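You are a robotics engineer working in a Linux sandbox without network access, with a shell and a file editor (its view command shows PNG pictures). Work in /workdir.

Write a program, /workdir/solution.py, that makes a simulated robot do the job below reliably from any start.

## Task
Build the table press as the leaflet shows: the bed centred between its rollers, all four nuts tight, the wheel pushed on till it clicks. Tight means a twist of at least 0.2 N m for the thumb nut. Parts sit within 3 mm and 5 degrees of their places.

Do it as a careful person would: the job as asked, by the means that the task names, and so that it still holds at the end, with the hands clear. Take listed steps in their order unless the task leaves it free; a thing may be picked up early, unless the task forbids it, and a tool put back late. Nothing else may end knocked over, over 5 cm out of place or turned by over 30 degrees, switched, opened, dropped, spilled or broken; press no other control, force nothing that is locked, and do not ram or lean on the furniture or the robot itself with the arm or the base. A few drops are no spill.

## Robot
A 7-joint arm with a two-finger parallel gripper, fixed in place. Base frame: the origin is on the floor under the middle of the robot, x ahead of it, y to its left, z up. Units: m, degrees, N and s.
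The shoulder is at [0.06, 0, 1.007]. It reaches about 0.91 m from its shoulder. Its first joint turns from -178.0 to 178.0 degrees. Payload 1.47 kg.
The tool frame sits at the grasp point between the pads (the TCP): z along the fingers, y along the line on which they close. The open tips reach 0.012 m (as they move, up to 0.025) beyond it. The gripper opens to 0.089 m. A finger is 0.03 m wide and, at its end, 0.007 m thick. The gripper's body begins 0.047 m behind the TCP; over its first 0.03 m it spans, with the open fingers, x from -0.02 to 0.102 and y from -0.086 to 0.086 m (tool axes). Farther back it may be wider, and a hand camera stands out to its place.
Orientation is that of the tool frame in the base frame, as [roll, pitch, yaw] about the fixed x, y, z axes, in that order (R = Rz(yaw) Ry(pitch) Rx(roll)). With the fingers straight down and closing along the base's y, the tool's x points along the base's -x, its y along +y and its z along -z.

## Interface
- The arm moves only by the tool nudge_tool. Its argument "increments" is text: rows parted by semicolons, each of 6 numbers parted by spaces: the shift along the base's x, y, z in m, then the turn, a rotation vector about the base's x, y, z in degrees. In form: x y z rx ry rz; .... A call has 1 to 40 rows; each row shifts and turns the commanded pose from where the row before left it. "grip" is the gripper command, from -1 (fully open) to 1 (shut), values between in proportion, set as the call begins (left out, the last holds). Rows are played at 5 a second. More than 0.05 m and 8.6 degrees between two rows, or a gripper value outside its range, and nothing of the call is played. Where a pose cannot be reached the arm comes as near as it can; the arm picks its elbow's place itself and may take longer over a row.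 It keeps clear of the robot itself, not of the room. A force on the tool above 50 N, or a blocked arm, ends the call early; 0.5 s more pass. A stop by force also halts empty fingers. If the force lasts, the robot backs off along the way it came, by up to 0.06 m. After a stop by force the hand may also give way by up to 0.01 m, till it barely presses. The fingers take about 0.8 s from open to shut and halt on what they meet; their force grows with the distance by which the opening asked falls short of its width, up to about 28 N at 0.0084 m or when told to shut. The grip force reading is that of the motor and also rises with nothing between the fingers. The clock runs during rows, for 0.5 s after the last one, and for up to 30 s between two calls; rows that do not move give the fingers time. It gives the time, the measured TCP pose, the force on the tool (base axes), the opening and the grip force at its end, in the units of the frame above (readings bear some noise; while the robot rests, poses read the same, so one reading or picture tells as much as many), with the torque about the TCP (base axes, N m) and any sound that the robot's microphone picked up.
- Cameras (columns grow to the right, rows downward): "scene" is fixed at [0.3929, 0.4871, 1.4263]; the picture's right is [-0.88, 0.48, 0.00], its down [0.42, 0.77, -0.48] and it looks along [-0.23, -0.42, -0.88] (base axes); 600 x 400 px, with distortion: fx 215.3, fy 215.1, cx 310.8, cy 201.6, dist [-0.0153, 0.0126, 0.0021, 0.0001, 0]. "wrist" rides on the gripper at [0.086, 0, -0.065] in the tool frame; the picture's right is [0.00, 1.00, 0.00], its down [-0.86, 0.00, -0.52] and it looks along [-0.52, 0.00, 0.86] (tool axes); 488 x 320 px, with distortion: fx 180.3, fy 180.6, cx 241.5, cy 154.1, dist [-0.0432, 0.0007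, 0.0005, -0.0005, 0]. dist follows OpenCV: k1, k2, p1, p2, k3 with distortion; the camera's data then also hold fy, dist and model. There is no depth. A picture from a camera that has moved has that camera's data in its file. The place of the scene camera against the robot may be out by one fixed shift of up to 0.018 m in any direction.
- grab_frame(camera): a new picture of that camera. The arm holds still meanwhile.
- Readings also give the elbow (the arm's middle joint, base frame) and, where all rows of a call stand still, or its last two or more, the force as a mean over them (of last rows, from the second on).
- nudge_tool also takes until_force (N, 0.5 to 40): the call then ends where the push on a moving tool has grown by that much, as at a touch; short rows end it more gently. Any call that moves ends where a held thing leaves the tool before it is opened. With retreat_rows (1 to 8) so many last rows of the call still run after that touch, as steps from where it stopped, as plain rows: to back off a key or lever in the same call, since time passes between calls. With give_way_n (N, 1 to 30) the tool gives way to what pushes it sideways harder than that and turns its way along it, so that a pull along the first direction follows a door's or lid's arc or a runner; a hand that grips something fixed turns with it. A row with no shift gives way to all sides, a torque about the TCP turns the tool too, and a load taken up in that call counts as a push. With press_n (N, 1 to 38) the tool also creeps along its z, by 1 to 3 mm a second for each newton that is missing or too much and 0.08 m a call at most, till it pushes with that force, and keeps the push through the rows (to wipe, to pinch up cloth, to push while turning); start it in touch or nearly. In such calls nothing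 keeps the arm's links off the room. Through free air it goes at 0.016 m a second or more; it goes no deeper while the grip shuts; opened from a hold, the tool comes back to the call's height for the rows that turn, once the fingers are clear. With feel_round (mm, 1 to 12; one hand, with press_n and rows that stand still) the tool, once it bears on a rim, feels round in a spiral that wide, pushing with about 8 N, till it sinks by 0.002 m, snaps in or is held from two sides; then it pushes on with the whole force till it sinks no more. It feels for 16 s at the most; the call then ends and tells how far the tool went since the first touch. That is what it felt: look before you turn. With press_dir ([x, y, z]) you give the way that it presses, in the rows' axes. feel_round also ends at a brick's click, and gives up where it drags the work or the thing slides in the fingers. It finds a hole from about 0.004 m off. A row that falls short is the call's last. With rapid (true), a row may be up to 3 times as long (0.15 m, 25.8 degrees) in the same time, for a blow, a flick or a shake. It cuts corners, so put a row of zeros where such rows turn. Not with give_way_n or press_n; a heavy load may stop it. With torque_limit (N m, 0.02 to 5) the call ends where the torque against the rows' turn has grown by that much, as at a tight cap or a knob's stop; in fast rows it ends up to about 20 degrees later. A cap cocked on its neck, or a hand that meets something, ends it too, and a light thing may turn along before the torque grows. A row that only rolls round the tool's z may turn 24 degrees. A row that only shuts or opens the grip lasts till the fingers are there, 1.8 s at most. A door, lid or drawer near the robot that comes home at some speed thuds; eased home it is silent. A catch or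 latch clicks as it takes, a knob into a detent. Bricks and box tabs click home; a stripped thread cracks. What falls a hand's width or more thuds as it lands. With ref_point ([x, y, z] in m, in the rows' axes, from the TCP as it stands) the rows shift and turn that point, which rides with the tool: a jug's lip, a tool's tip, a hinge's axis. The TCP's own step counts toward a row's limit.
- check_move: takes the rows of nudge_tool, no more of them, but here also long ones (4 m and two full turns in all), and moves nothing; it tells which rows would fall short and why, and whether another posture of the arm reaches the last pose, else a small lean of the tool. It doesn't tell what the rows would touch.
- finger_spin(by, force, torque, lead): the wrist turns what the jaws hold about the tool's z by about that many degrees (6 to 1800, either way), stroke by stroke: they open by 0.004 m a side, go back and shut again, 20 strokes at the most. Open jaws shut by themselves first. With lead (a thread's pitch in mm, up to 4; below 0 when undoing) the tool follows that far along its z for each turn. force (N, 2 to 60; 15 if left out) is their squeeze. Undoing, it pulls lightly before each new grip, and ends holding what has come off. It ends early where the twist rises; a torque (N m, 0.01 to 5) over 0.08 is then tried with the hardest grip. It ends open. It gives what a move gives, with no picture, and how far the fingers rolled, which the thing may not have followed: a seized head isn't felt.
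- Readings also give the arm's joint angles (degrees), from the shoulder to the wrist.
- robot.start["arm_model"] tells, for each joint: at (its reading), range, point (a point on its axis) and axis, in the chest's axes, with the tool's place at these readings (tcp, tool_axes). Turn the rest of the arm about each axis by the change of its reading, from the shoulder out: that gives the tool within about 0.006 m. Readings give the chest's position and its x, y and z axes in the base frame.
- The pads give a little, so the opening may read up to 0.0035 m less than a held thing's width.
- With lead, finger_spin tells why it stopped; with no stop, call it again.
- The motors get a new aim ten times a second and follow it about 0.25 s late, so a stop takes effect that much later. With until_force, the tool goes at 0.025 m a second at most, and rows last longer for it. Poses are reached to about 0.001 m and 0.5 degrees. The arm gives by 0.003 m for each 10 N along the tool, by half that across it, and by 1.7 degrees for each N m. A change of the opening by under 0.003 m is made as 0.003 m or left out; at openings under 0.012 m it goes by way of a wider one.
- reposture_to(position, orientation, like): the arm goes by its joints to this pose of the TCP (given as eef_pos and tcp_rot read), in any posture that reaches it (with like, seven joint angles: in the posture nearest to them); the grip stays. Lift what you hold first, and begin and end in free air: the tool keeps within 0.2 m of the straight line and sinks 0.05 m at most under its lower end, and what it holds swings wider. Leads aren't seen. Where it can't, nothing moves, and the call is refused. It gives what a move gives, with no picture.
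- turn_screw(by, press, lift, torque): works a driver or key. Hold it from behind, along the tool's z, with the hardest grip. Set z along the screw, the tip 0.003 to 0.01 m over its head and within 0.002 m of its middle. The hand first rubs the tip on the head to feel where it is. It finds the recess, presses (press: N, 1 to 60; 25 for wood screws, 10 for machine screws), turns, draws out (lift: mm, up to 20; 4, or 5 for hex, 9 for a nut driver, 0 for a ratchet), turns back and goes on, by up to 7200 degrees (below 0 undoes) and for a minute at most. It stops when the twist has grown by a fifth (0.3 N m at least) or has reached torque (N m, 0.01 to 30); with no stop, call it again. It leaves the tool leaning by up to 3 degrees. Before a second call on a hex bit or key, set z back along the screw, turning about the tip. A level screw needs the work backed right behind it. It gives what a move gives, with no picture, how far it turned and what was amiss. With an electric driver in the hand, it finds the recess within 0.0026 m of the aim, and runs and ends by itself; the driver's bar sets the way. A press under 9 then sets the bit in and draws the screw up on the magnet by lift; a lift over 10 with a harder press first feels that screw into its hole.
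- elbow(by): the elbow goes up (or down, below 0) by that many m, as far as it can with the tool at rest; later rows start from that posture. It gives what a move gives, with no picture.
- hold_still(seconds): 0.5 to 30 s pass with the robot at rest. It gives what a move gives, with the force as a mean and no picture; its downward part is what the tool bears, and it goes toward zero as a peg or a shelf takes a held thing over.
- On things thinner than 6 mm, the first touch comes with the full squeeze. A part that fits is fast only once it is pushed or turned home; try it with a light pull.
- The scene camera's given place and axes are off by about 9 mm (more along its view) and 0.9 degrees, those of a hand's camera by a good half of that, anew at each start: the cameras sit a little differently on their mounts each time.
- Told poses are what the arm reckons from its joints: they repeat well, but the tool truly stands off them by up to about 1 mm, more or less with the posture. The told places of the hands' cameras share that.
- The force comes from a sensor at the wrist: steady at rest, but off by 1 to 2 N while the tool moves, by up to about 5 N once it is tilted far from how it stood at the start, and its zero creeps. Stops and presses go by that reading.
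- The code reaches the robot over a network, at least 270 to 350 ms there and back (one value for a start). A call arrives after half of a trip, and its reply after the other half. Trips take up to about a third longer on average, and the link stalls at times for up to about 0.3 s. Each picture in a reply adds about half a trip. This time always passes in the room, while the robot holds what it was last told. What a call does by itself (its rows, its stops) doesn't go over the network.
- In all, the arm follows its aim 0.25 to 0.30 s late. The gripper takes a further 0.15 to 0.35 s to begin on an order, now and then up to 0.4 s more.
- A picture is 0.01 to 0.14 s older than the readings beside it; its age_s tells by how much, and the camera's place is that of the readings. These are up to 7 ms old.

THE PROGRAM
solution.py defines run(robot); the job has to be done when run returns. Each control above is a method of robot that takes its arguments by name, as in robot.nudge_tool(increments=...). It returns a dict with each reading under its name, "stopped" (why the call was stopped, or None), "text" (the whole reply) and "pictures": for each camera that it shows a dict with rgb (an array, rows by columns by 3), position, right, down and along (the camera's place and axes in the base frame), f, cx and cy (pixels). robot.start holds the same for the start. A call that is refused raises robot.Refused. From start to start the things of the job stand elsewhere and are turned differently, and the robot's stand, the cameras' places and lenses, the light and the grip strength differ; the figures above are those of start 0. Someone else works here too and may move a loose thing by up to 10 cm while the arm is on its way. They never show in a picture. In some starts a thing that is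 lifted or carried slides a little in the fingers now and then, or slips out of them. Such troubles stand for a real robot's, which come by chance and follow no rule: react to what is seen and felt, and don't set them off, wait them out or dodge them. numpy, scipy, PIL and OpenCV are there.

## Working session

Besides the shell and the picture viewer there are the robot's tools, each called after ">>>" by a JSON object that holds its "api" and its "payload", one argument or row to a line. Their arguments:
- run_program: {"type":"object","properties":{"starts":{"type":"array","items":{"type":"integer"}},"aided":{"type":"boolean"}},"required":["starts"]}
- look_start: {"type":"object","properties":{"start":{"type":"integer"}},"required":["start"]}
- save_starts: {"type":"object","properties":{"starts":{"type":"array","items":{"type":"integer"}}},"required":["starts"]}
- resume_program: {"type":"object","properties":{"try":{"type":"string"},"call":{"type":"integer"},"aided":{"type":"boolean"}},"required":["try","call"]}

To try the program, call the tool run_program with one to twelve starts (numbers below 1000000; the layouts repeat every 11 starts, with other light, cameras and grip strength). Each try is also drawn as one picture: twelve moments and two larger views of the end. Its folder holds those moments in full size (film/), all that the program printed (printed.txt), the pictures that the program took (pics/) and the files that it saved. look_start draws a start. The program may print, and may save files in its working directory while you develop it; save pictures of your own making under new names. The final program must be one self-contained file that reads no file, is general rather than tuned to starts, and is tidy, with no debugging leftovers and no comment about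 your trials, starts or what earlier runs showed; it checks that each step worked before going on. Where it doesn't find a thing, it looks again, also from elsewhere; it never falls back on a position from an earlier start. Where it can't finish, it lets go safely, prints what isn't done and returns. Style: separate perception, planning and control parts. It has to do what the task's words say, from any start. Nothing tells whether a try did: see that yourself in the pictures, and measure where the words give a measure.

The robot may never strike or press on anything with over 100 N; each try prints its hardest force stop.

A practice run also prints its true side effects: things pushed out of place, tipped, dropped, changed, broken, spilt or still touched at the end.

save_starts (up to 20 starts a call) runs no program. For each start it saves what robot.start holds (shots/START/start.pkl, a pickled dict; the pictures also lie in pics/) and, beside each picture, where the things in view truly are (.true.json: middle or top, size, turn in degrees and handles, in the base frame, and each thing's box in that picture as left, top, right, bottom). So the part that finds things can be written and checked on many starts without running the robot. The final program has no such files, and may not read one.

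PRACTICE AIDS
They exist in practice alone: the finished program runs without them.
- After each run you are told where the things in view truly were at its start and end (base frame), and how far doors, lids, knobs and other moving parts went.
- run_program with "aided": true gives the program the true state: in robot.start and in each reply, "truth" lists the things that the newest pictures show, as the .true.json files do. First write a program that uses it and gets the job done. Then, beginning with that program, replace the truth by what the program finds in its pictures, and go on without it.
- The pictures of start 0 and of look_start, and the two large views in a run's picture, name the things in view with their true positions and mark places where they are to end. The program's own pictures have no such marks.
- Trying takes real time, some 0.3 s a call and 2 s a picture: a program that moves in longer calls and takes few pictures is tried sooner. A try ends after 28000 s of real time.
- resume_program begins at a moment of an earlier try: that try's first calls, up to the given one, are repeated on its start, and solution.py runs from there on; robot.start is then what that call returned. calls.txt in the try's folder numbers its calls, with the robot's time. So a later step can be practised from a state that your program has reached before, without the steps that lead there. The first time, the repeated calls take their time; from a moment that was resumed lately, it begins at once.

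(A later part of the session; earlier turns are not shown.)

```bash
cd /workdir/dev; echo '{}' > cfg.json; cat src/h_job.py
```

```text
# =============================================================================
# 5. The job
# =============================================================================

TRIES = 10


class Job:
    """Builds the press, seat by seat."""

    def __init__(self, robot):
        self.arm = Arm(robot)
        self.room = self.press = None
        self.done = []                          # the seats whose parts have been checked
        self.shaken = False                     # whether the step in hand has had a setback
        self.shunned = []                       # tool poses at which a grasp came to nothing
        self.last_seen = {}                     # for each kind of part, where one has gone missing
        self.picked = collections.Counter()     # how often each thing has been tried

    # ---- looking ----

    def travel(self, goal):
        """Goes to a pose round all that is known, after a step aside if something hangs over the hand or its load."""
        arm, held = self.arm, self.arm.load and self.arm.load.thing
        others = obstacles(self.room, held) if self.room else BENCH
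        for _ in range(2):
            legs = held and plan_carry(arm.model, self.room, held, arm.tool, goal, arm.body)
            legs = legs or plan_route(arm.model, arm.tool, goal, arm.body, others)
            if legs is not None:
                return arm.travel(legs, goal)
            arm.go(sidestep(arm.tool, arm.body, others), 4 * MM, 6)
        raise Setback('no clear way for the hand')

    def pictures_from(self, tools):
        """Views, with the fingers out of the way, from as many of some tool poses as the arm gets to."""
        views = []
        for tool in tools:
            with contextlib.suppress(Setback):
                self.travel(tool)
                if self.arm.opening < WIDEST - 5 * MM:
                    self.arm.set_opening(WIDEST)
                views.append(self.arm.picture())
        if not views:
            raise Setback('no viewpoint is within reach')
        return views

    def look_at(self, point, span, count):
        arm = self.arm
        tools = viewpoints(arm.model, arm.mount, point, span, hand(WIDEST) + fingers(arm.opening), obstacles(self.room), count)
        if len(tools) > 1 and angle(arm.tool, tools[-1]) < angle(arm.tool, tools[0]):
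            tools.reverse()
        return self.pictures_from(tools)

    def study_base(self):
        """Calibrates the camera on views from all round the base."""
        self.press = Press(self.room.all(BASE)[0])
        base = self.press.base
        for _ in range(3):
            views = self.look_at(base.middle - 0.03 * Z, 0.2, 6)
            if calibrate(base, views, self.room.solids(base, BOARD)):
                return
            self.press.find_again(views, self.room)
        raise Setback('the base is not to be made out')

    def survey(self):
        """Finds the base and then all the other things, looking from elsewhere while any is lacking."""
        arm, views = self.arm, []
        for sweep in range(3):
            tools = survey_poses(arm.model, arm.mount, sweep)
            if not views:
                with contextlib.suppress(Setback):
                    arm.repose(tools[0])
            views += self.pictures_from(tools)
            arm.mount.balance(views)
            self.room = Room(views)
            take_stock(self.room, views, LANDMARKS)
            if self.room.all(BASE):
                self.study_base()
                self.room = Room(views, self.room.things)
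                if take_stock(self.room, views, KIT):
                    break
        if not self.room.all(BASE):
            raise Setback('the base is not to be seen')
        self.room.clutter = clutter(self.room, views)

    def view_press(self, point, span, count, doubtful=None):
        """Views of a point on the press. They settle where the press stands, even if it has been moved."""
        press, own = self.press, carry(inverse(self.press.base.pose), point)
        for _ in range(3):
            views = self.look_at(carry(press.base.pose, own), span, count)
            if press.follow(views, self.room, doubtful):
                return views
            press.find_again(self.look_at(press.base.middle, 0.3, 3), self.room)
        raise Setback('the press is not to be found')

    def loose(self):
        return [thing for thing in self.room.things if thing.part.holds and thing not in self.press.things]

    def confirm(self, thing, fallen):
        """Measures a loose thing from close by, and what it may have knocked in a fall; or forgets it if it isn't there."""
        with contextlib.suppress(Setback):
            views = self.look_at(thing.middle, 0.09 + 1.2 * thing.part.shape.radius, 3 + fallen)
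            if recognise(thing, views, self.room, fallen):
                for other in self.loose() if fallen else ():
                    if other is not thing and thing.solids.gaps(other.solids).min() < 0.025:
                        recognise(other, views, self.room)
                tell_apart(self.room)
                return True
        self.forget(thing)
        return False

    def forget(self, thing):
        self.room.things.remove(thing)
        self.last_seen.setdefault(thing.part, thing.middle)

    def search_for(self, part):
        """Finds a part that has been moved or has fallen, round where it last was and then all over the bench."""
        arm, room = self.arm, self.room
        spot, views, refuted = np.r_[self.last_seen.get(part, self.press.base.middle)[:2], BENCH_HEIGHT], [], []
        for sweep, radius in enumerate((0.16, 0.45, 1.2, 1.2)):
            views += self.pictures_from(survey_poses(arm.model, arm.mount, sweep - 1)) if sweep else self.look_at(spot, 0.28, 5)
            for thing in sightings(part, views, spot, radius, room):
                if len(refuted) < 3 * sweep + 3 and all(np.linalg.norm(thing.middle - place) > 0.02 for place in refuted):
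                    refuted.append(thing.middle)
                    room.things.append(thing)
                    if self.confirm(thing, True):
                        self.last_seen.pop(part, None)
                        return thing
        raise Setback(f'the {part.name} is not to be found')

    def choose(self, part, thing=None):
        """A loose part of a kind, freshly measured: the one given, or one that lies on the press, or the least tried."""
        def rank(other):
            return other is not thing, not self.press.bears(other), self.picked[other], distance(other.pose, self.press.base.pose)

        for _ in range(6):
            thing = min((other for other in self.loose() if other.part is part), key=rank, default=None)
            if thing is None or not self.confirm(thing, self.picked[thing] > 0):
                thing = self.search_for(part)
            if thing.part is part:
                return thing
        raise Setback(f'no {part.name} is to be seen')

    # ---- taking and putting ----

    def reach_for(self, thing, grasp, width):
        """Brings the open fingers round a thing, after a last look at it."""
        arm = self.arm
        arm.set_opening(opened(width))
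        self.travel(grasp @ shift(0, 0, -BACK_OFF))
        where = still_there(thing, arm.picture(), self.room)
        if where is None:
            raise Setback(f'the {thing.part.name} has been moved')
        grasp, thing.pose = shift(where[:3, 3] - thing.pose[:3, 3]) @ grasp, where
        arm.go(grasp @ shift(0, 0, -0.03), force=6)
        if not arm.go(grasp, 2 * MM, 5) and distance(arm.tool, grasp) > 2 * MM:
            self.shunned.append(grasp)
            raise Setback(f'the fingers met something beside the {thing.part.name}')

    def grasp(self, thing, transfer):
        thing.pose = transfer.source
        self.reach_for(thing, transfer.source @ transfer.grasp, transfer.hold.width)
        self.arm.grip(thing, transfer.hold, transfer.grasp)

    def take(self, thing, transfer):
        """Grasps a thing and lifts it. If it is stuck or doesn't sit firmly in the fingers, puts it back."""
        arm = self.arm
        self.grasp(thing, transfer)
        taken = arm.tool
        lifted = arm.go(shift(transfer.lift) @ taken, 4 * MM, 20)
        if not lifted or (transfer.hold.exact and not (self.see_load(arm.picture()) and arm.load.slid < 7 * MM)):
            arm.go(taken, 2 * MM, 5 if lifted else 30)
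            self.let_go()
            self.shunned.append(taken)
            raise Setback(f'the {thing.part.name} does not come up as it should')

    def see_load(self, view):
        return self.arm.load.update(view, self.room.solids(self.arm.load.thing, BOARD))

    def let_go(self, wide=False):
        """Opens the fingers a little, or as far as there is room, and draws them back."""
        arm = self.arm
        arm.relax()
        if arm.shut:
            opening = opened(arm.opening + 1 * MM)
            while wide and opening < WIDEST and room_left(hand(opened(opening)), arm.tool, obstacles(self.room))[0] > NEAR_MISS:
                opening = opened(opening)
            arm.set_opening(opening)
        arm.go(arm.tool @ shift(0, 0, -BACK_OFF), 5 * MM)

    def set_down(self, where):
        """Puts the load on the bench."""
        arm = self.arm
        goal = arm.load.tool_for(where)
        self.travel(shift(0.035 * Z) @ goal)
        arm.go(shift(0.018 * Z) @ goal, force=5)
        arm.go(shift(-0.015 * Z) @ goal, 1 * MM, 3)
        self.let_go(wide=at_rest(arm.load.thing.part, where) is None)

    def park(self):
        """Puts the load on a bare place, to be taken anew."""
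        arm, load = self.arm, self.arm.load
        arm.go(shift(taking(load.thing.part, load.thing.pose, obstacles(self.room, load.thing)).way) @ arm.tool, 3 * MM, 20)
        self.see_load(arm.picture())
        where = plan_parking(arm.model, self.room, load.thing, load.pose, hand(opened(load.width)))
        if where is not None:
            self.set_down(where)

    def shove(self, thing):
        """Pushes a thing that lies too snugly to be grasped into the open."""
        arm, plan = self.arm, plan_shove(self.arm.model, self.room, thing)
        if plan:
            tool, push = plan
            arm.set_opening(0)
            self.travel(shift(0.03 * Z) @ tool)
            if arm.go(tool, 2 * MM, 4):
                arm.go(shift(push + 0.01 * unit(push)) @ tool, 3 * MM, 10)
                thing.pose = shift(push * min(distance(tool, arm.tool) / np.linalg.norm(push), 1)) @ thing.pose
                arm.go(shift(0.03 * Z - 0.01 * unit(push)) @ arm.tool)

    def free_hand(self):
        """Gets the hand empty and clear, whatever it was doing."""
        arm = self.arm
            if arm.load:
                self.park()
        with contextlib.suppress(Setback):
            if arm.load:
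                arm.go(shift((BENCH_HEIGHT - lowest(arm.body, arm.tool) - 0.01) * Z) @ arm.tool, 2 * MM, 3)
        with contextlib.suppress(Setback):
            self.let_go()

    def fetch(self, seat):
        """Takes a part in a grasp that suits its seat, setting it down and taking it anew if need be."""
        thing = None
        for _ in range(4):
            thing = self.choose(seat.part, thing)
            self.picked[thing] += 1
            target = seating(seat, self.press, obstacles(self.room, thing))
            transfer, final = plan_fetch(self.arm.model, self.room, thing, target, self.shunned)
            if transfer is None:
                if not self.shunned:
                    self.shove(thing)
                self.shunned.clear()
                raise Setback(f'no grasp suits the {seat.part.name}')
            self.take(thing, transfer)
            if final:
                return transfer
            self.set_down(transfer.target)
        raise Setback(f'the {seat.part.name} does not come within reach')

    # ---- seating ----

    def aim(self, seat, planned):
        """From a new picture, the tool's pose at which the load will sit on its seat."""
        arm, press, view = self.arm, self.press, self.arm.picture()
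        if not self.see_load(view):
            raise Setback(f'the {seat.part.name} has swung in the fingers')
        if not press.follow([view], self.room):
            raise Setback('the press has been moved')
        for carrier in seat.carriers:
            press.refine(carrier, [view], self.room, 0.4)
        goal = arm.load.tool_for(press.target(seat) @ planned)
        if room_left(hand(opened(arm.load.width, 2 * MM)), goal, obstacles(self.room, arm.load.thing))[0] < -0.5 * MM:
            raise Setback(f'the {seat.part.name} has slid in the fingers')
        return goal

    def bring(self, seat, planned):
        """Brings the load in line with its seat, just short of it. Gives the tool's pose at the seat."""
        way, goal = self.press.way(seat), self.arm.load.tool_for(self.press.target(seat) @ planned)
        lead_in = 0.025 * Z if seat.part is not WHEEL else 0.009 * way
        self.travel(shift(seat.entry * way + lead_in) @ goal)
        for height in (0.008, 0.004):
            goal = self.aim(seat, planned)
            self.arm.go(shift((seat.entry + height) * way) @ goal, 2 * MM, 4)
        return goal

    def slide_in(self, seat, goal, down_to):
        """Slides the load on to its seat, feeling for the gap at a rim and yielding where it binds. Tells if it got there."""
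        arm, way = self.arm, self.press.way(seat)

        def height():
            return (arm.tool[:3, 3] - goal[:3, 3]) @ way

        arm.rest()
        free, force, arm.clicked = (arm.force, arm.moment), 3, False
        for _ in range(10):
            stages = [(min(seat.rims) * MM - 5 * MM, 1 * MM), (down_to + 5 * MM, 2 * MM), (down_to - 2 * MM, 1 * MM)]
            for end, step in stages:
                if down_to - 3 * MM < end < height() and not arm.go(shift(end * way) @ goal, step, force):
                    break
            if height() < down_to + 2.4 * MM or (seat.part is WHEEL and arm.clicked):
                return True
            rim = min(seat.rims, key=lambda rim: abs(rim * MM - height()))
            directions = [self.press.base.pose[:3, :3] @ direction for direction in seat.rims[rim]]
            if height() > rim * MM - 3 * MM:
                if not arm.feel_for_gap(way, search_pattern(directions)):
                    break
            else:
                arm.give_way(way, *free)
                force = min(force + 4, 11 if seat.part is WHEEL else 19)
            goal = shift(-height() * way) @ arm.tool
        return height() < down_to + 7 * MM and seat.part is not NUT

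    def place(self, seat, planned):
        """Puts the load on its seat, drawing back and aiming anew if it doesn't go."""
        down_to = {NUT: seat.entry - 4 * MM, WHEEL: 3 * MM}.get(seat.part, 0)
        for _ in range(2):
            goal = self.bring(seat, planned)
            if self.slide_in(seat, goal, down_to):
                return goal
            self.draw_back(seat, goal)
        raise Setback(f'the {seat.part.name} does not go on to its seat')

    def draw_back(self, seat, goal):
        arm, way = self.arm, self.press.way(seat)
        arm.relax()
        arm.go(shift((seat.entry + 0.009 - (arm.tool[:3, 3] - goal[:3, 3]) @ way) * way) @ arm.tool, 2 * MM, 20)

    def make_room(self):
        """Draws the press by the frame in the hand, if the wheel couldn't be put on where it stands."""
        arm, press = self.arm, self.press
        path = plan_elbow_room(arm.model, self.room, press, arm.tool, hand(arm.opening))
        if path:
            held = inverse(press.base.pose) @ arm.tool
            arm.play([where @ held for where in path], until_force=35)
            arm.relax()
            press.move_to(on_bench(arm.tool @ inverse(held)))

    def click_home(self, seat, goal):
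        """Pushes the wheel along its axle, harder each time, till it clicks."""
        arm, way = self.arm, self.press.way(seat)
        for force in (4, 10, 17, 25, 35):
            if not arm.clicked:
                arm.go(shift(-(5 * MM + 2 * GIVE * force) * way) @ goal, 0.8 * MM, force)
        if not arm.clicked:
            self.draw_back(seat, goal)
            raise Setback('the wheel does not click')

    def tighten(self, seat):
        """Spins a nut down, held by its middle, till it is tight. One that jams is undone a little and spun down again."""
        arm, nut = self.arm, self.press.fitted[seat]
        if np.linalg.norm(arm.load.pose[:2, 3]) > 1.2 * MM or arm.load.slid > 1.5 * MM or angle_of(arm.tool[:3, 2], -Z) > 2.5:
            self.let_go()
            self.take_again(seat)
        grasp, jammed = arm.tool, False
        above = grasp[2, 3] - nut.pose[2, 3]
        for _ in range(3):
            if jammed:
                arm.spin(-540)
            tight = any(arm.spin(1800) for _ in range(5))
            nut.pose = self.press.target(seat)
            self.let_go()
            height = self.sound(seat)
            if tight and height < ON_SEAT[1]:
                return
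            jammed = tight
            grasp = pose(grasp[:3, :3], nut.pose[:3, 3] + above * Z)
            self.reach_for(nut, grasp, NUT.holds[0].width)
        raise Setback('the nut does not come tight')

    def sound(self, seat):
        """Looks at the part on a seat, and gives its height over it."""
        thing = self.press.fitted[seat]
        views = self.view_press(thing.middle, 0.12 + seat.part.shape.radius, 4 if seat is BED_SEAT else 2, thing)
        if self.press.sound(seat, views, self.room) < SEEN:
            raise Setback(f'the {seat.part.name} is not to be seen on its seat')
        return self.press.height(seat)

    def take_again(self, seat):
        """Takes hold of the part on a seat. Gives the tool's pose at which it will be home."""
        arm, press, thing = self.arm, self.press, self.press.fitted[seat]
        here = Station(equal_poses(seat.part, thing.pose), 0 * Z, obstacles(self.room, thing), True, seat.part is NUT)
        transfer = plan_transfer(arm.model, seat.part, here, here)
        if transfer is None:
            raise Setback(f'no grasp suits the {seat.part.name} on its seat')
        self.grasp(thing, transfer)
        return shift(-press.height(seat) * press.way(seat)) @ arm.tool

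    def centre_bed(self, tolerance):
        """Shifts the bed by a handle till it lies in the middle."""
        for _ in range(3):
            if self.press.misfit(BED_SEAT)[0] < tolerance:
                return
            try:
                self.take_again(BED_SEAT)
                self.arm.slide_to(self.press.bed_place())
            finally:
                self.let_go()
            self.sound(BED_SEAT)

    def secure(self, seat, goal):
        """Does what is left to do once the part in the fingers is on its seat, lets go and checks it."""
        if seat.part is NUT:
            self.tighten(seat)
        else:
            if seat is SEATS[0]:
                self.make_room()
            if seat is BED_SEAT:
                self.arm.slide_to(self.press.bed_place())
            if seat.part is WHEEL:
                self.click_home(seat, goal)
            self.let_go()
            self.sound(seat)
        if seat is BED_SEAT:
            self.centre_bed(0.9 * MM)
        if not self.press.is_home(seat):
            raise Setback(f'the {seat.part.name} is off its seat')

    def stays_on(self, seat, thing):
        """Whether a part that was left or dropped over its seat is seen to be on it."""
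        press = self.press
        off = press.target(seat)[:3, 3] - thing.pose[:3, 3]
        if np.linalg.norm(np.cross(off, press.way(seat))) < 6 * MM:
            press.fitted[seat], thing.pose = thing, shift(off) @ thing.pose
            with contextlib.suppress(Setback):
                self.sound(seat)
                if seat.part in (NUT, WHEEL) or press.is_home(seat):
                    return True
            del press.fitted[seat]
        return False

    def fit(self, seat):
        """One step of the leaflet, from finding the part, wherever an earlier try has left it, to seeing it in its place."""
        arm, press = self.arm, self.press
        fallen, arm.dropped = arm.dropped, None
        left = press.fitted.pop(seat, fallen)
        if left and self.stays_on(seat, left):
            if seat is SEATS[0] or seat.part is NUT or (seat.part is WHEEL and not arm.clicked):
                self.secure(seat, self.take_again(seat))
            return
        if fallen:
            self.forget(fallen)
            self.search_for(fallen.part)
        if self.shaken:
            self.view_press(press.base.middle, 0.24, 2)
        transfer = self.fetch(seat)
        goal = self.place(seat, inverse(press.target(seat)) @ transfer.target)
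        press.fitted[seat] = arm.load.thing
        self.secure(seat, goal)

    def finish(self):
        """Sees that the bed has stayed in the middle, and takes the hand away."""
        self.sound(BED_SEAT)
        self.centre_bed(1.8 * MM)
        self.travel(survey_poses(self.arm.model, self.arm.mount, 0)[1])

    def persist(self, step, *arguments):
        """Does a step, and after a setback frees the hand and begins it anew."""
        for attempt in range(TRIES):
            self.shaken = attempt > 0
            try:
                return step(*arguments)
            except Exception as setback:
                print(f'Setback: {setback}.')
                self.free_hand()
        raise Setback(f'{TRIES} tries in a row have failed')

    def build(self):
        if self.press is None:
            self.persist(self.survey)
        for seat in SEATS[len(self.done):]:
            self.persist(self.fit, seat)
            self.done.append(seat)
        self.persist(self.finish)


def run(robot):
    job = Job(robot)
    try:
        job.build()
        print('The press is built.')
    except Setback as setback:
        lacking = [seat.part.name for seat in SEATS if seat not in job.done] or ['the last check of the bed']
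        print(f'Stopped: {setback}. Not done: {", ".join(lacking)}.')
```

```bash
cd /workdir/dev; cat src/b_parts.py src/g_control.py
```

```text
# ---- the parts, as measured (mm) ----

BENCH_HEIGHT = 0.740
BOARD_HEIGHT = 0.748
BENCH = box(4000, 4000, (-200, 0)).at(shift(0, 0, BENCH_HEIGHT))
SIDES = (1, -1)
STUDS = [(66 * sx, 42 * sy) for sx in SIDES for sy in SIDES]
ONE_WAY = (pose(),)
HALF_TURN = (pose(), turn(Z, 180))
QUARTER_TURNS = tuple(turn(Z, a) for a in range(0, 360, 90))


@dataclass(eq=False)
class Part:
    """A kind of part."""
    name: str
    shape: Shape
    swatches: dict                  # its colours, the chief one first, and where it shows them
    alike: tuple = HALF_TURN        # turns that leave it as it was
    ups: tuple = (Z,)               # its own directions that point up when it lies still
    round_about: object = None      # an axis about which its turn doesn't matter
    holds: list = field(default_factory=list)
    weight: float = 0.1             # kg, roughly
    usual_ups: int = 1              # how many of the ups need no fall to come about
    heights: tuple = (BENCH_HEIGHT, BOARD_HEIGHT)   # at which its underside may lie

    @property
    def colour(self):
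        return next(iter(self.swatches))


@dataclass(eq=False)
class Hold:
    """Where the pads can close on a part: along `axis`, on a patch of faces `width` apart."""
    axis: np.ndarray
    width: float
    patch: Solids
    cost: float = 0.0
    exact: bool = True              # or else the part may swivel as the pads close


def _base():
    plate = box(168.6, 149.2, (1, 14.8))
    label = box(70, (-69.5, -57), (14.7, 16.2))
    studs = [rod((x, y, 14), (x, y, 129), 7.6) for x, y in STUDS]
    swatches = {'grey': box(168, 149, (14, 16)), 'label': label}
    return Part('base', Shape([plate, label, *studs], spacing=3), swatches, ONE_WAY, heights=(BENCH_HEIGHT,))


def _frame():
    cheeks = [box(16, (7.5 * s, 53.8 * s), (0, 89.6)) for s in SIDES]
    ledges = [box((7.5, 18.7), (21 * s, 53 * s), (28, 37.6)) for s in SIDES]
    holes = [rod((0, 42 * s, 0), (0, 42 * s, 89.6), 9) for s in SIDES]
    holds = [Hold(X, 16 * MM, joined(cheeks))]
    holds += [Hold(Y, 46.5 * MM, box(16, (7.5 * s, 54 * s), (45, 90)), 2) for s in SIDES]
    return Part('side frame', Shape([*cheeks, box(16, 15.1, (0, 14.4)), *ledges], holes, 2.5),
                {'green': joined(cheeks)}, ONE_WAY, ups=(Z, X, -X, Y, -Y), holds=holds, weight=0.5)


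def _roller(name, colour, right_end, alike):
    body = rod((-50.2, 0, 0), (50.2, 0, 0), 31.9)
    solids = [body, rod((-56, 0, 0), (56, 0, 0), 20.7), rod((-77, 0, 0), (right_end, 0, 0), 13.8)]
    swatches = {colour: body, 'steel': rod((80, 0, 0), (96, 0, 0), 13)} if right_end > 80 else {colour: body}
    return Part(name, Shape(solids), swatches, alike, round_about=X, holds=[Hold(Y, 32 * MM, box(34, 32, 2))], weight=0.7)


def _bed():
    plate = box(111.7, 189.5, (0, 5.7))
    handles = [box(42.6, (82.9 * s, 93.6 * s), (5, 23.2)) for s in SIDES]
    holds = [Hold(Y, 12 * MM, box(44, (82.3 * s, 94.3 * s), (6, 24))) for s in SIDES]
    return Part('bed', Shape([plate, *handles], spacing=3), {'brown': box(111, 180, (4, 5.7))}, holds=holds, weight=0.3,
                heights=(BENCH_HEIGHT, BOARD_HEIGHT, BOARD_HEIGHT + 12 * MM))


def _block():
    solids = [box(16.5, 13.7, (0, 21.6))] + [box((8.5 * s, 11.3 * s), 21.6, (5.2, 21.6)) for s in SIDES]
    holds = [Hold(X, 23 * MM, box(23, 22, (5, 22))), Hold(Y, 22 * MM, box(23, 22, (5, 22)))]
    for yaw in (15, 30, 45, 60, 75, -15, -30, -45, -60, -75):
        axis = turn(Z, yaw)[:3, 0]
        holds.append(Hold(axis, np.abs(axis) @ [23, 22, 0] * MM, box(3, 3, (5, 22)), 2, exact=False))
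    return Part('bearing block', Shape(solids, spacing=1.2), {'brass': joined(solids)}, ups=(Z, Y, X, -Z), holds=holds,
                usual_ups=4)


def _bar():
    body = box(16, 108, (0, 9.8))
    solids = [body, rod((0, 0, 9), (0, 0, 18), 5.9), rod((0, 0, 17.1), (0, 0, 25), 14.8)]
    holes = [rod((0, 42 * s, 0), (0, 42 * s, 9.8), 9.1) for s in SIDES]
    holds = [Hold(X, 16 * MM, box(16, 108, (0, 10))), Hold(Y, 15 * MM, box(3, 15, (17, 26)), 2),
             Hold(Z, 26 * MM, box(11, 11, (0, 26)), exact=False)]
    return Part('bridge bar', Shape(solids, holes, 1.5), {'black': body}, ups=(Z, X), holds=holds, usual_ups=2)


def _nut():
    body = rod((0, 0, 4.5), (0, 0, 14.6), 26.4)
    shape = Shape([body, rod((0, 0, 0), (0, 0, 5), 16)], [rod((0, 0, 0), (0, 0, 14.6), 8.1)], 1.2)
    return Part('thumb nut', shape, {'brass': body}, ONE_WAY, (Z, -Z, X), Z, [Hold(Y, 26.3 * MM, box(7, 26, (4.5, 14.6)))])


def _wheel():
    hub = rod((0, 0, 0), (0, 0, 33), 27.7)
    ends = [(34 * sx, 34 * sy, 8) for sx in SIDES for sy in SIDES]
    knobs = [ball(end, 15) for end in ends]
    solids = [hub, *knobs] + [rod((0, 0, 8), end, 6.8) for end in ends]
    holds = [Hold(axis, 28 * MM, box(*(4 + 24 * axis[:2]), (2, 33))) for axis in (X, Y)]
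    return Part('star wheel', Shape(solids, spacing=1.5), {'red': hub, 'black': joined(knobs)}, QUARTER_TURNS, (Z, -Z),
                holds=holds, weight=0.2)


def _leaflet():
    sheet, margin = (box(420, 2, (0, top)).at(turn(X, -29)) for top in (303, 30))
    return Part('leaflet', Shape([sheet], spacing=8), {'white': margin}, ONE_WAY, heights=(BENCH_HEIGHT,))


BASE, FRAME, BED, BLOCK, BAR, NUT, WHEEL = _base(), _frame(), _bed(), _block(), _bar(), _nut(), _wheel()
BARE_ROLLER = _roller('bare roller', 'steel', 77, HALF_TURN)
FELTED_ROLLER = _roller('felted roller', 'felt', 97.2, ONE_WAY)
BOARD = Part('board', Shape([box(270, 310, (0, 8))], spacing=8), {'wood': box(270, 310, (7, 8))}, heights=(BENCH_HEIGHT,))
LEAFLET = _leaflet()

# What belongs on the bench, and how many; those that are easiest to tell come first.
LANDMARKS = [((LEAFLET,), 1), ((BASE,), 1)]
KIT = [*LANDMARKS, ((BOARD,), 2), ((BED,), 1), ((FRAME,), 2), ((WHEEL,), 1), ((FELTED_ROLLER,), 1), ((BARE_ROLLER,), 1),
       ((BAR,), 2), ((NUT, BLOCK), 6)]


def look_alikes(part):
    return next(parts for parts, _ in KIT if part in parts)


# ---- the leaflet's steps, in the base's frame (mm) ----

@dataclass(eq=False)
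class Seat:
    """Where a part belongs. It comes in against `way`, and passes each rim at some height above the seat."""
    part: Part
    place: np.ndarray
    rims: dict                  # height: the directions in which the part may miss the gap there
    carriers: tuple = ()        # the seats of the parts that carry it, if not the base
    way: np.ndarray = field(default_factory=Z.copy)

    @property
    def entry(self):
        return max(self.rims) * MM


def _seats():
    def at(*place):
        return shift(np.array(place) * MM)

    frames = tuple(Seat(FRAME, at(66 * s, 0, 16) @ turn(Z, 90 + 90 * s), {113: (X, Y)}) for s in (-1, 1))
    return [*frames,
            Seat(BARE_ROLLER, at(0, 0, 38), {78: (X,), 72: (Y,)}, frames),
            Seat(BED, at(0, 0, 54), {75: (X,), 52: (X,)}, frames),
            Seat(FELTED_ROLLER, at(0, 0, 76), {40: (X,), 34: (Y,)}, frames),
            *(Seat(BLOCK, at(66 * s, 0, 83), {23: (Y,), 17.8: (X,)}, (frame,)) for s, frame in zip((-1, 1), frames)),
            *(Seat(BAR, at(66 * s, 0, 106), {23: (X, Y)}) for s in (-1, 1)),
            *(Seat(NUT, at(x, y, 116), {13: (X, Y)}) for x, y in STUDS),
            Seat(WHEEL, at(80, 0, 76) @ turn(Y, 90), {18: (Y, Z)}, frames[1:], X)]


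SEATS = _seats()
BED_SEAT = next(seat for seat in SEATS if seat.part is BED)


# ---- the hand, in the tool's frame (mm) ----

WIDEST = 0.0889
PADS = 0.015 * Z        # about where the fingertips hold things


def tip_reach(opening):
    """How far the fingertips reach beyond the grasp point; the fingers swing on links."""
    return np.sqrt(0.055 ** 2 - (opening / 2 - 0.009) ** 2) - 0.0299


def fingers(opening):
    tip, inner = tip_reach(opening) / MM, opening / 2 / MM
    knee = 53 - 9 * (opening / WIDEST) ** 2
    steps = [(30, 0, 7, -14, 0), (30, 0, 10, -39, -14), (36, 4, 20, -75, -39),
             (20, 20, 32, -75, -48), (20, 30, knee - 9, -110, -55), (20, 30, knee, -100, -62)]
    return joined(box(wide, (s * (inner + a), s * (inner + b)), (tip + top, tip + end))
                  for wide, a, b, top, end in steps for s in SIDES)


@functools.lru_cache(None)
def hand(opening):
    """The fingers, the links, the body, the camera on its stalk and the wrist."""
    return joined([fingers(opening), box(42, 104, (-77, -47)), box(66, 104, (-110, -77)), box(78, 108, (-180, -110)),
                   box((-60, -30), 40, (-122, -76)), box((70, 112), 30, (-108, -58)), box((35, 85), 10, (-135, -85)),
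                   box(84, 84, (-290, -180))])


@functools.lru_cache(None)
def hand_in_view(opening):
    return (fingers(opening) + box(40, 104, (-100, -47))).grown(1.2 * MM)


# =============================================================================
# 4. Control
# =============================================================================

GIVE = 0.15 * MM        # per newton across the tool
GIVE_TURNING = 1.7      # degrees per newton metre
TIGHT = 0.35            # N m, with a margin over what the leaflet asks
LEAD = 1.6              # mm by which the hand sinks for each turn of a nut


class Setback(Exception):
    """A move or a check failed; the step may be tried again."""


def tool_pose(reply):
    return pose(Rotation.from_euler('xyz', reply['tcp_rot'], degrees=True).as_matrix(), reply['eef_pos'])


def rows_through(poses):
    steps = (np.r_[b[:3, 3] - a[:3, 3], np.degrees(rotation_vector(b[:3, :3] @ a[:3, :3].T))] for a, b in zip(poses, poses[1:]))
    return '; '.join(' '.join(f'{value:.6f}' for value in step) for step in steps)


def squared(seen, planned):
    """How a thing sits once the pads have squared it: as planned across them, and as it was seen along them."""
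    motion = seen @ inverse(planned)
    return shift((carry(motion, PADS) - PADS) * [1, 0, 1]) @ turn(Y, np.degrees(rotation_vector(motion)[1]), PADS) @ planned


@dataclass(eq=False)
class Load:
    """A thing in the fingers."""
    thing: Thing
    pose: np.ndarray        # in the tool's frame
    width: float

    def __post_init__(self):
        self.gripped = self.expected = self.pose

    def update(self, view, screen):
        """Sees how the thing sits now, and tells whether it could. Small changes count as errors and don't add up."""
        seen = measure_held(self.thing.part, self.expected, view, screen)
        self.pose, self.thing.pose = seen.pose, view.tool @ seen.pose
        off, turned = mismatch(self.thing.part, self.pose, self.expected)
        if off > 1.3 * MM or turned > 2:
            self.expected = self.pose
        return seen.support > 0.9 * FAINTLY or seen.count < 30

    @property
    def slid(self):
        """How far the thing has slid between the pads."""
        return float(np.linalg.norm(carry(self.pose @ inverse(self.gripped), PADS) - PADS))

    def tool_for(self, where):
        return where @ inverse(self.pose)


class Arm:
    """The robot's controls, with its latest readings."""

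    def __init__(self, robot):
        self.robot, self.load, self.dropped = robot, None, None
        self.shut = self.clicked = False
        start = robot.start
        self.read(start)
        chest = pose(np.transpose(start['chest axes']), start['chest position'])
        self.model = Kinematics(start['arm_model'], chest, self.tool, np.sign(start['pictures']['scene']['position'][1]))
        self.mount = Mount(inverse(self.tool) @ camera_pose(start['pictures']['wrist']))

    def call(self, control, **arguments):
        try:
            return getattr(self.robot, control)(**arguments)
        except self.robot.Refused as refusal:
            raise Setback(f'the robot refused a move ({refusal})') from None

    def read(self, reply):
        self.tool, self.angles = tool_pose(reply), np.array(reply['joint angles'])
        self.force, self.moment = np.array(reply['wrist_force']), np.array(reply['moment'])
        self.opening = round(float(np.clip(reply['gripper_width'], 0, WIDEST)), 4)
        self.stopped = reply['stopped']
        self.ahead = 0 * Z      # how far the arm's aim has run ahead of a tool that is blocked
        self.clicked |= bool(re.search(r'heard:.*(snap|click)', reply['text']))
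        if self.load:
            self.load.thing.pose = self.tool @ self.load.pose

    @property
    def carried(self):
        return self.load.thing.part.shape.solids.at(self.load.pose) if self.load else Solids()

    @property
    def body(self):
        """The hand and its load, in the tool's frame."""
        return hand(self.opening) + self.carried.boxed()

    def picture(self):
        picture = self.call('grab_frame', camera='wrist')['pictures']['wrist']
        return View(picture, self.mount, self.tool[:3, 3], self.opening, self.carried)

    def play(self, poses, **options):
        """Leads the tool through poses and lets it come to rest. Tells whether it got through without a stop."""
        poses = [self.tool, *(step for a, b in zip([self.tool, *poses], poses) for step in straight(a, b, 0.048, 8.4)), poses[-1]]
        for k in range(0, len(poses) - 1, 40):
            rows = poses[k:k + 41]
            aim = self.ahead + (self.tool + rows[-1] - rows[0])[:3, 3]
            self.read(self.call('nudge_tool', increments=rows_through(rows), **options))
            if self.load and self.opening < self.load.width - 3 * MM:
                self.lose_hold()
            if self.stopped:
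                return False
            self.ahead = aim - self.tool[:3, 3]
        return True

    def lose_hold(self):
        """The fingers have closed further: either the load is gone, or they have it by a thinner place."""
        load, self.load = self.load, None
        self.rest()
        if self.opening < 3 * MM:
            self.dropped = load.thing
            raise Setback(f'the {load.thing.part.name} slipped out of the fingers')
        load.width, self.load = self.opening, load
        raise Setback(f'the {load.thing.part.name} has shifted in the fingers')

    def go(self, goal, step=0.012, force=12):
        """Goes straight to a pose, unless it meets something."""
        return self.play(straight(self.tool, goal, step), until_force=force)

    def rest(self):
        """Stands still, so that the force reads true."""
        self.play([self.tool] * 3)

    def repose(self, tool):
        """Goes to a pose by the joints, ending with the elbow up."""
        self.read(self.call('reposture_to', position=tool[:3, 3].tolist(), like=self.model.solve(tool)[0][0].tolist(),
                            orientation=Rotation.from_matrix(tool[:3, :3]).as_euler('xyz', degrees=True).tolist()))

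    def travel(self, legs, goal):
        """Goes along some legs to a pose, feeling its way where it is down among things."""
        for tools in legs:
            heights = [lowest(self.body, tool) for tool in tools]
            low = min(heights) < CRUISING_HEIGHT - 0.03 and (self.load or heights[-1] < heights[0] + 0.03)
            if not self.play(tools[1:], **({'until_force': 12} if low else {})):
                cramped = 'body' in self.stopped
                self.go(shift(0.03 * Z) @ self.tool, force=25)
                if cramped:
                    self.repose(shift(0.12 * Z) @ self.tool)
                raise Setback('the hand met something on its way')
            if abs(self.angles[2]) > 40 and heights[-1] > CRUISING_HEIGHT - 0.005:
                with contextlib.suppress(Setback):
                    self.repose(shift(0.04 * Z) @ self.tool)
        if distance(self.tool, goal) > 3 * MM or angle(self.tool, goal) > 1.5:
            self.go(goal)
        if distance(self.tool, goal) > 6 * MM or angle(self.tool, goal) > 3:
            raise Setback('the arm fell short')

    def set_opening(self, opening):
        self.load, self.shut = None, opening == 0
        self.read(self.call('nudge_tool', increments='0 0 0 0 0 0', grip=1 - 2 * opening / WIDEST))

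    def grip(self, thing, hold, grasp):
        """Shuts the fingers on a thing, and checks by their opening that they have it."""
        seen = inverse(self.tool) @ thing.pose
        self.set_opening(0)
        self.rest()
        slack = 3 * MM if hold.exact else 12 * MM
        if not hold.width - 3 * MM - slack < self.opening < hold.width + slack:
            raise Setback(f'the fingers missed the {thing.part.name}')
        self.load = Load(thing, squared(seen, inverse(grasp)), self.opening)

    def give_way(self, way, free_force, free_moment):
        """Yields to what pushes the tool across a way, or twists it."""
        self.rest()
        force, moment = self.force - free_force, self.moment - free_moment
        force = force - way * (force @ way)
        self.play([twist(np.r_[GIVE * force, np.radians(GIVE_TURNING) * moment], self.tool[:3, 3]) @ self.tool])

    def slide_to(self, wanted):
        """Slides the load, which rests on something level, to a pose."""
        for _ in range(4):
            where = self.load.thing.pose
            off, yaw = (wanted - where)[:3, 3] * [1, 1, 0], wrap(heading(wanted[:3, 0]) - heading(where[:3, 0]))
            if np.linalg.norm(off) < 0.4 * MM or not self.go(shift(off) @ turn(Z, yaw, where[:3, 3]) @ self.tool, 1 * MM, 20):
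                break

    def relax(self):
        """Takes back what is left of a push, so that nothing springs."""
        if np.linalg.norm(self.ahead) > 2 * MM:
            self.play([shift(-self.ahead) @ self.tool])

    def feel_for_gap(self, way, shifts):
        """From a touch on a rim, taps round about. Tells whether the load sank in somewhere."""
        touch = self.tool
        for offset in shifts:
            above = shift(1.5 * MM * way + offset) @ touch
            self.play([shift((above[:3, 3] - self.tool[:3, 3]) @ way * way) @ self.tool, above])
            self.go(shift(-4.5 * MM * way) @ above, 0.8 * MM, 3)
            if (touch[:3, 3] - self.tool[:3, 3]) @ way > 2 * MM:
                return True
        return False

    def spin(self, degrees):
        """Turns the nut between the fingers, following it along its thread. Tells whether it came tight."""
        self.load, self.shut = None, False
        self.read(self.call('finger_spin', by=degrees, force=15, torque=TIGHT, lead=LEAD * np.sign(degrees)))
        if self.opening < 3 * MM:
            raise Setback('the nut has come off its stud')
        return 'torque' in (self.stopped or '')
```

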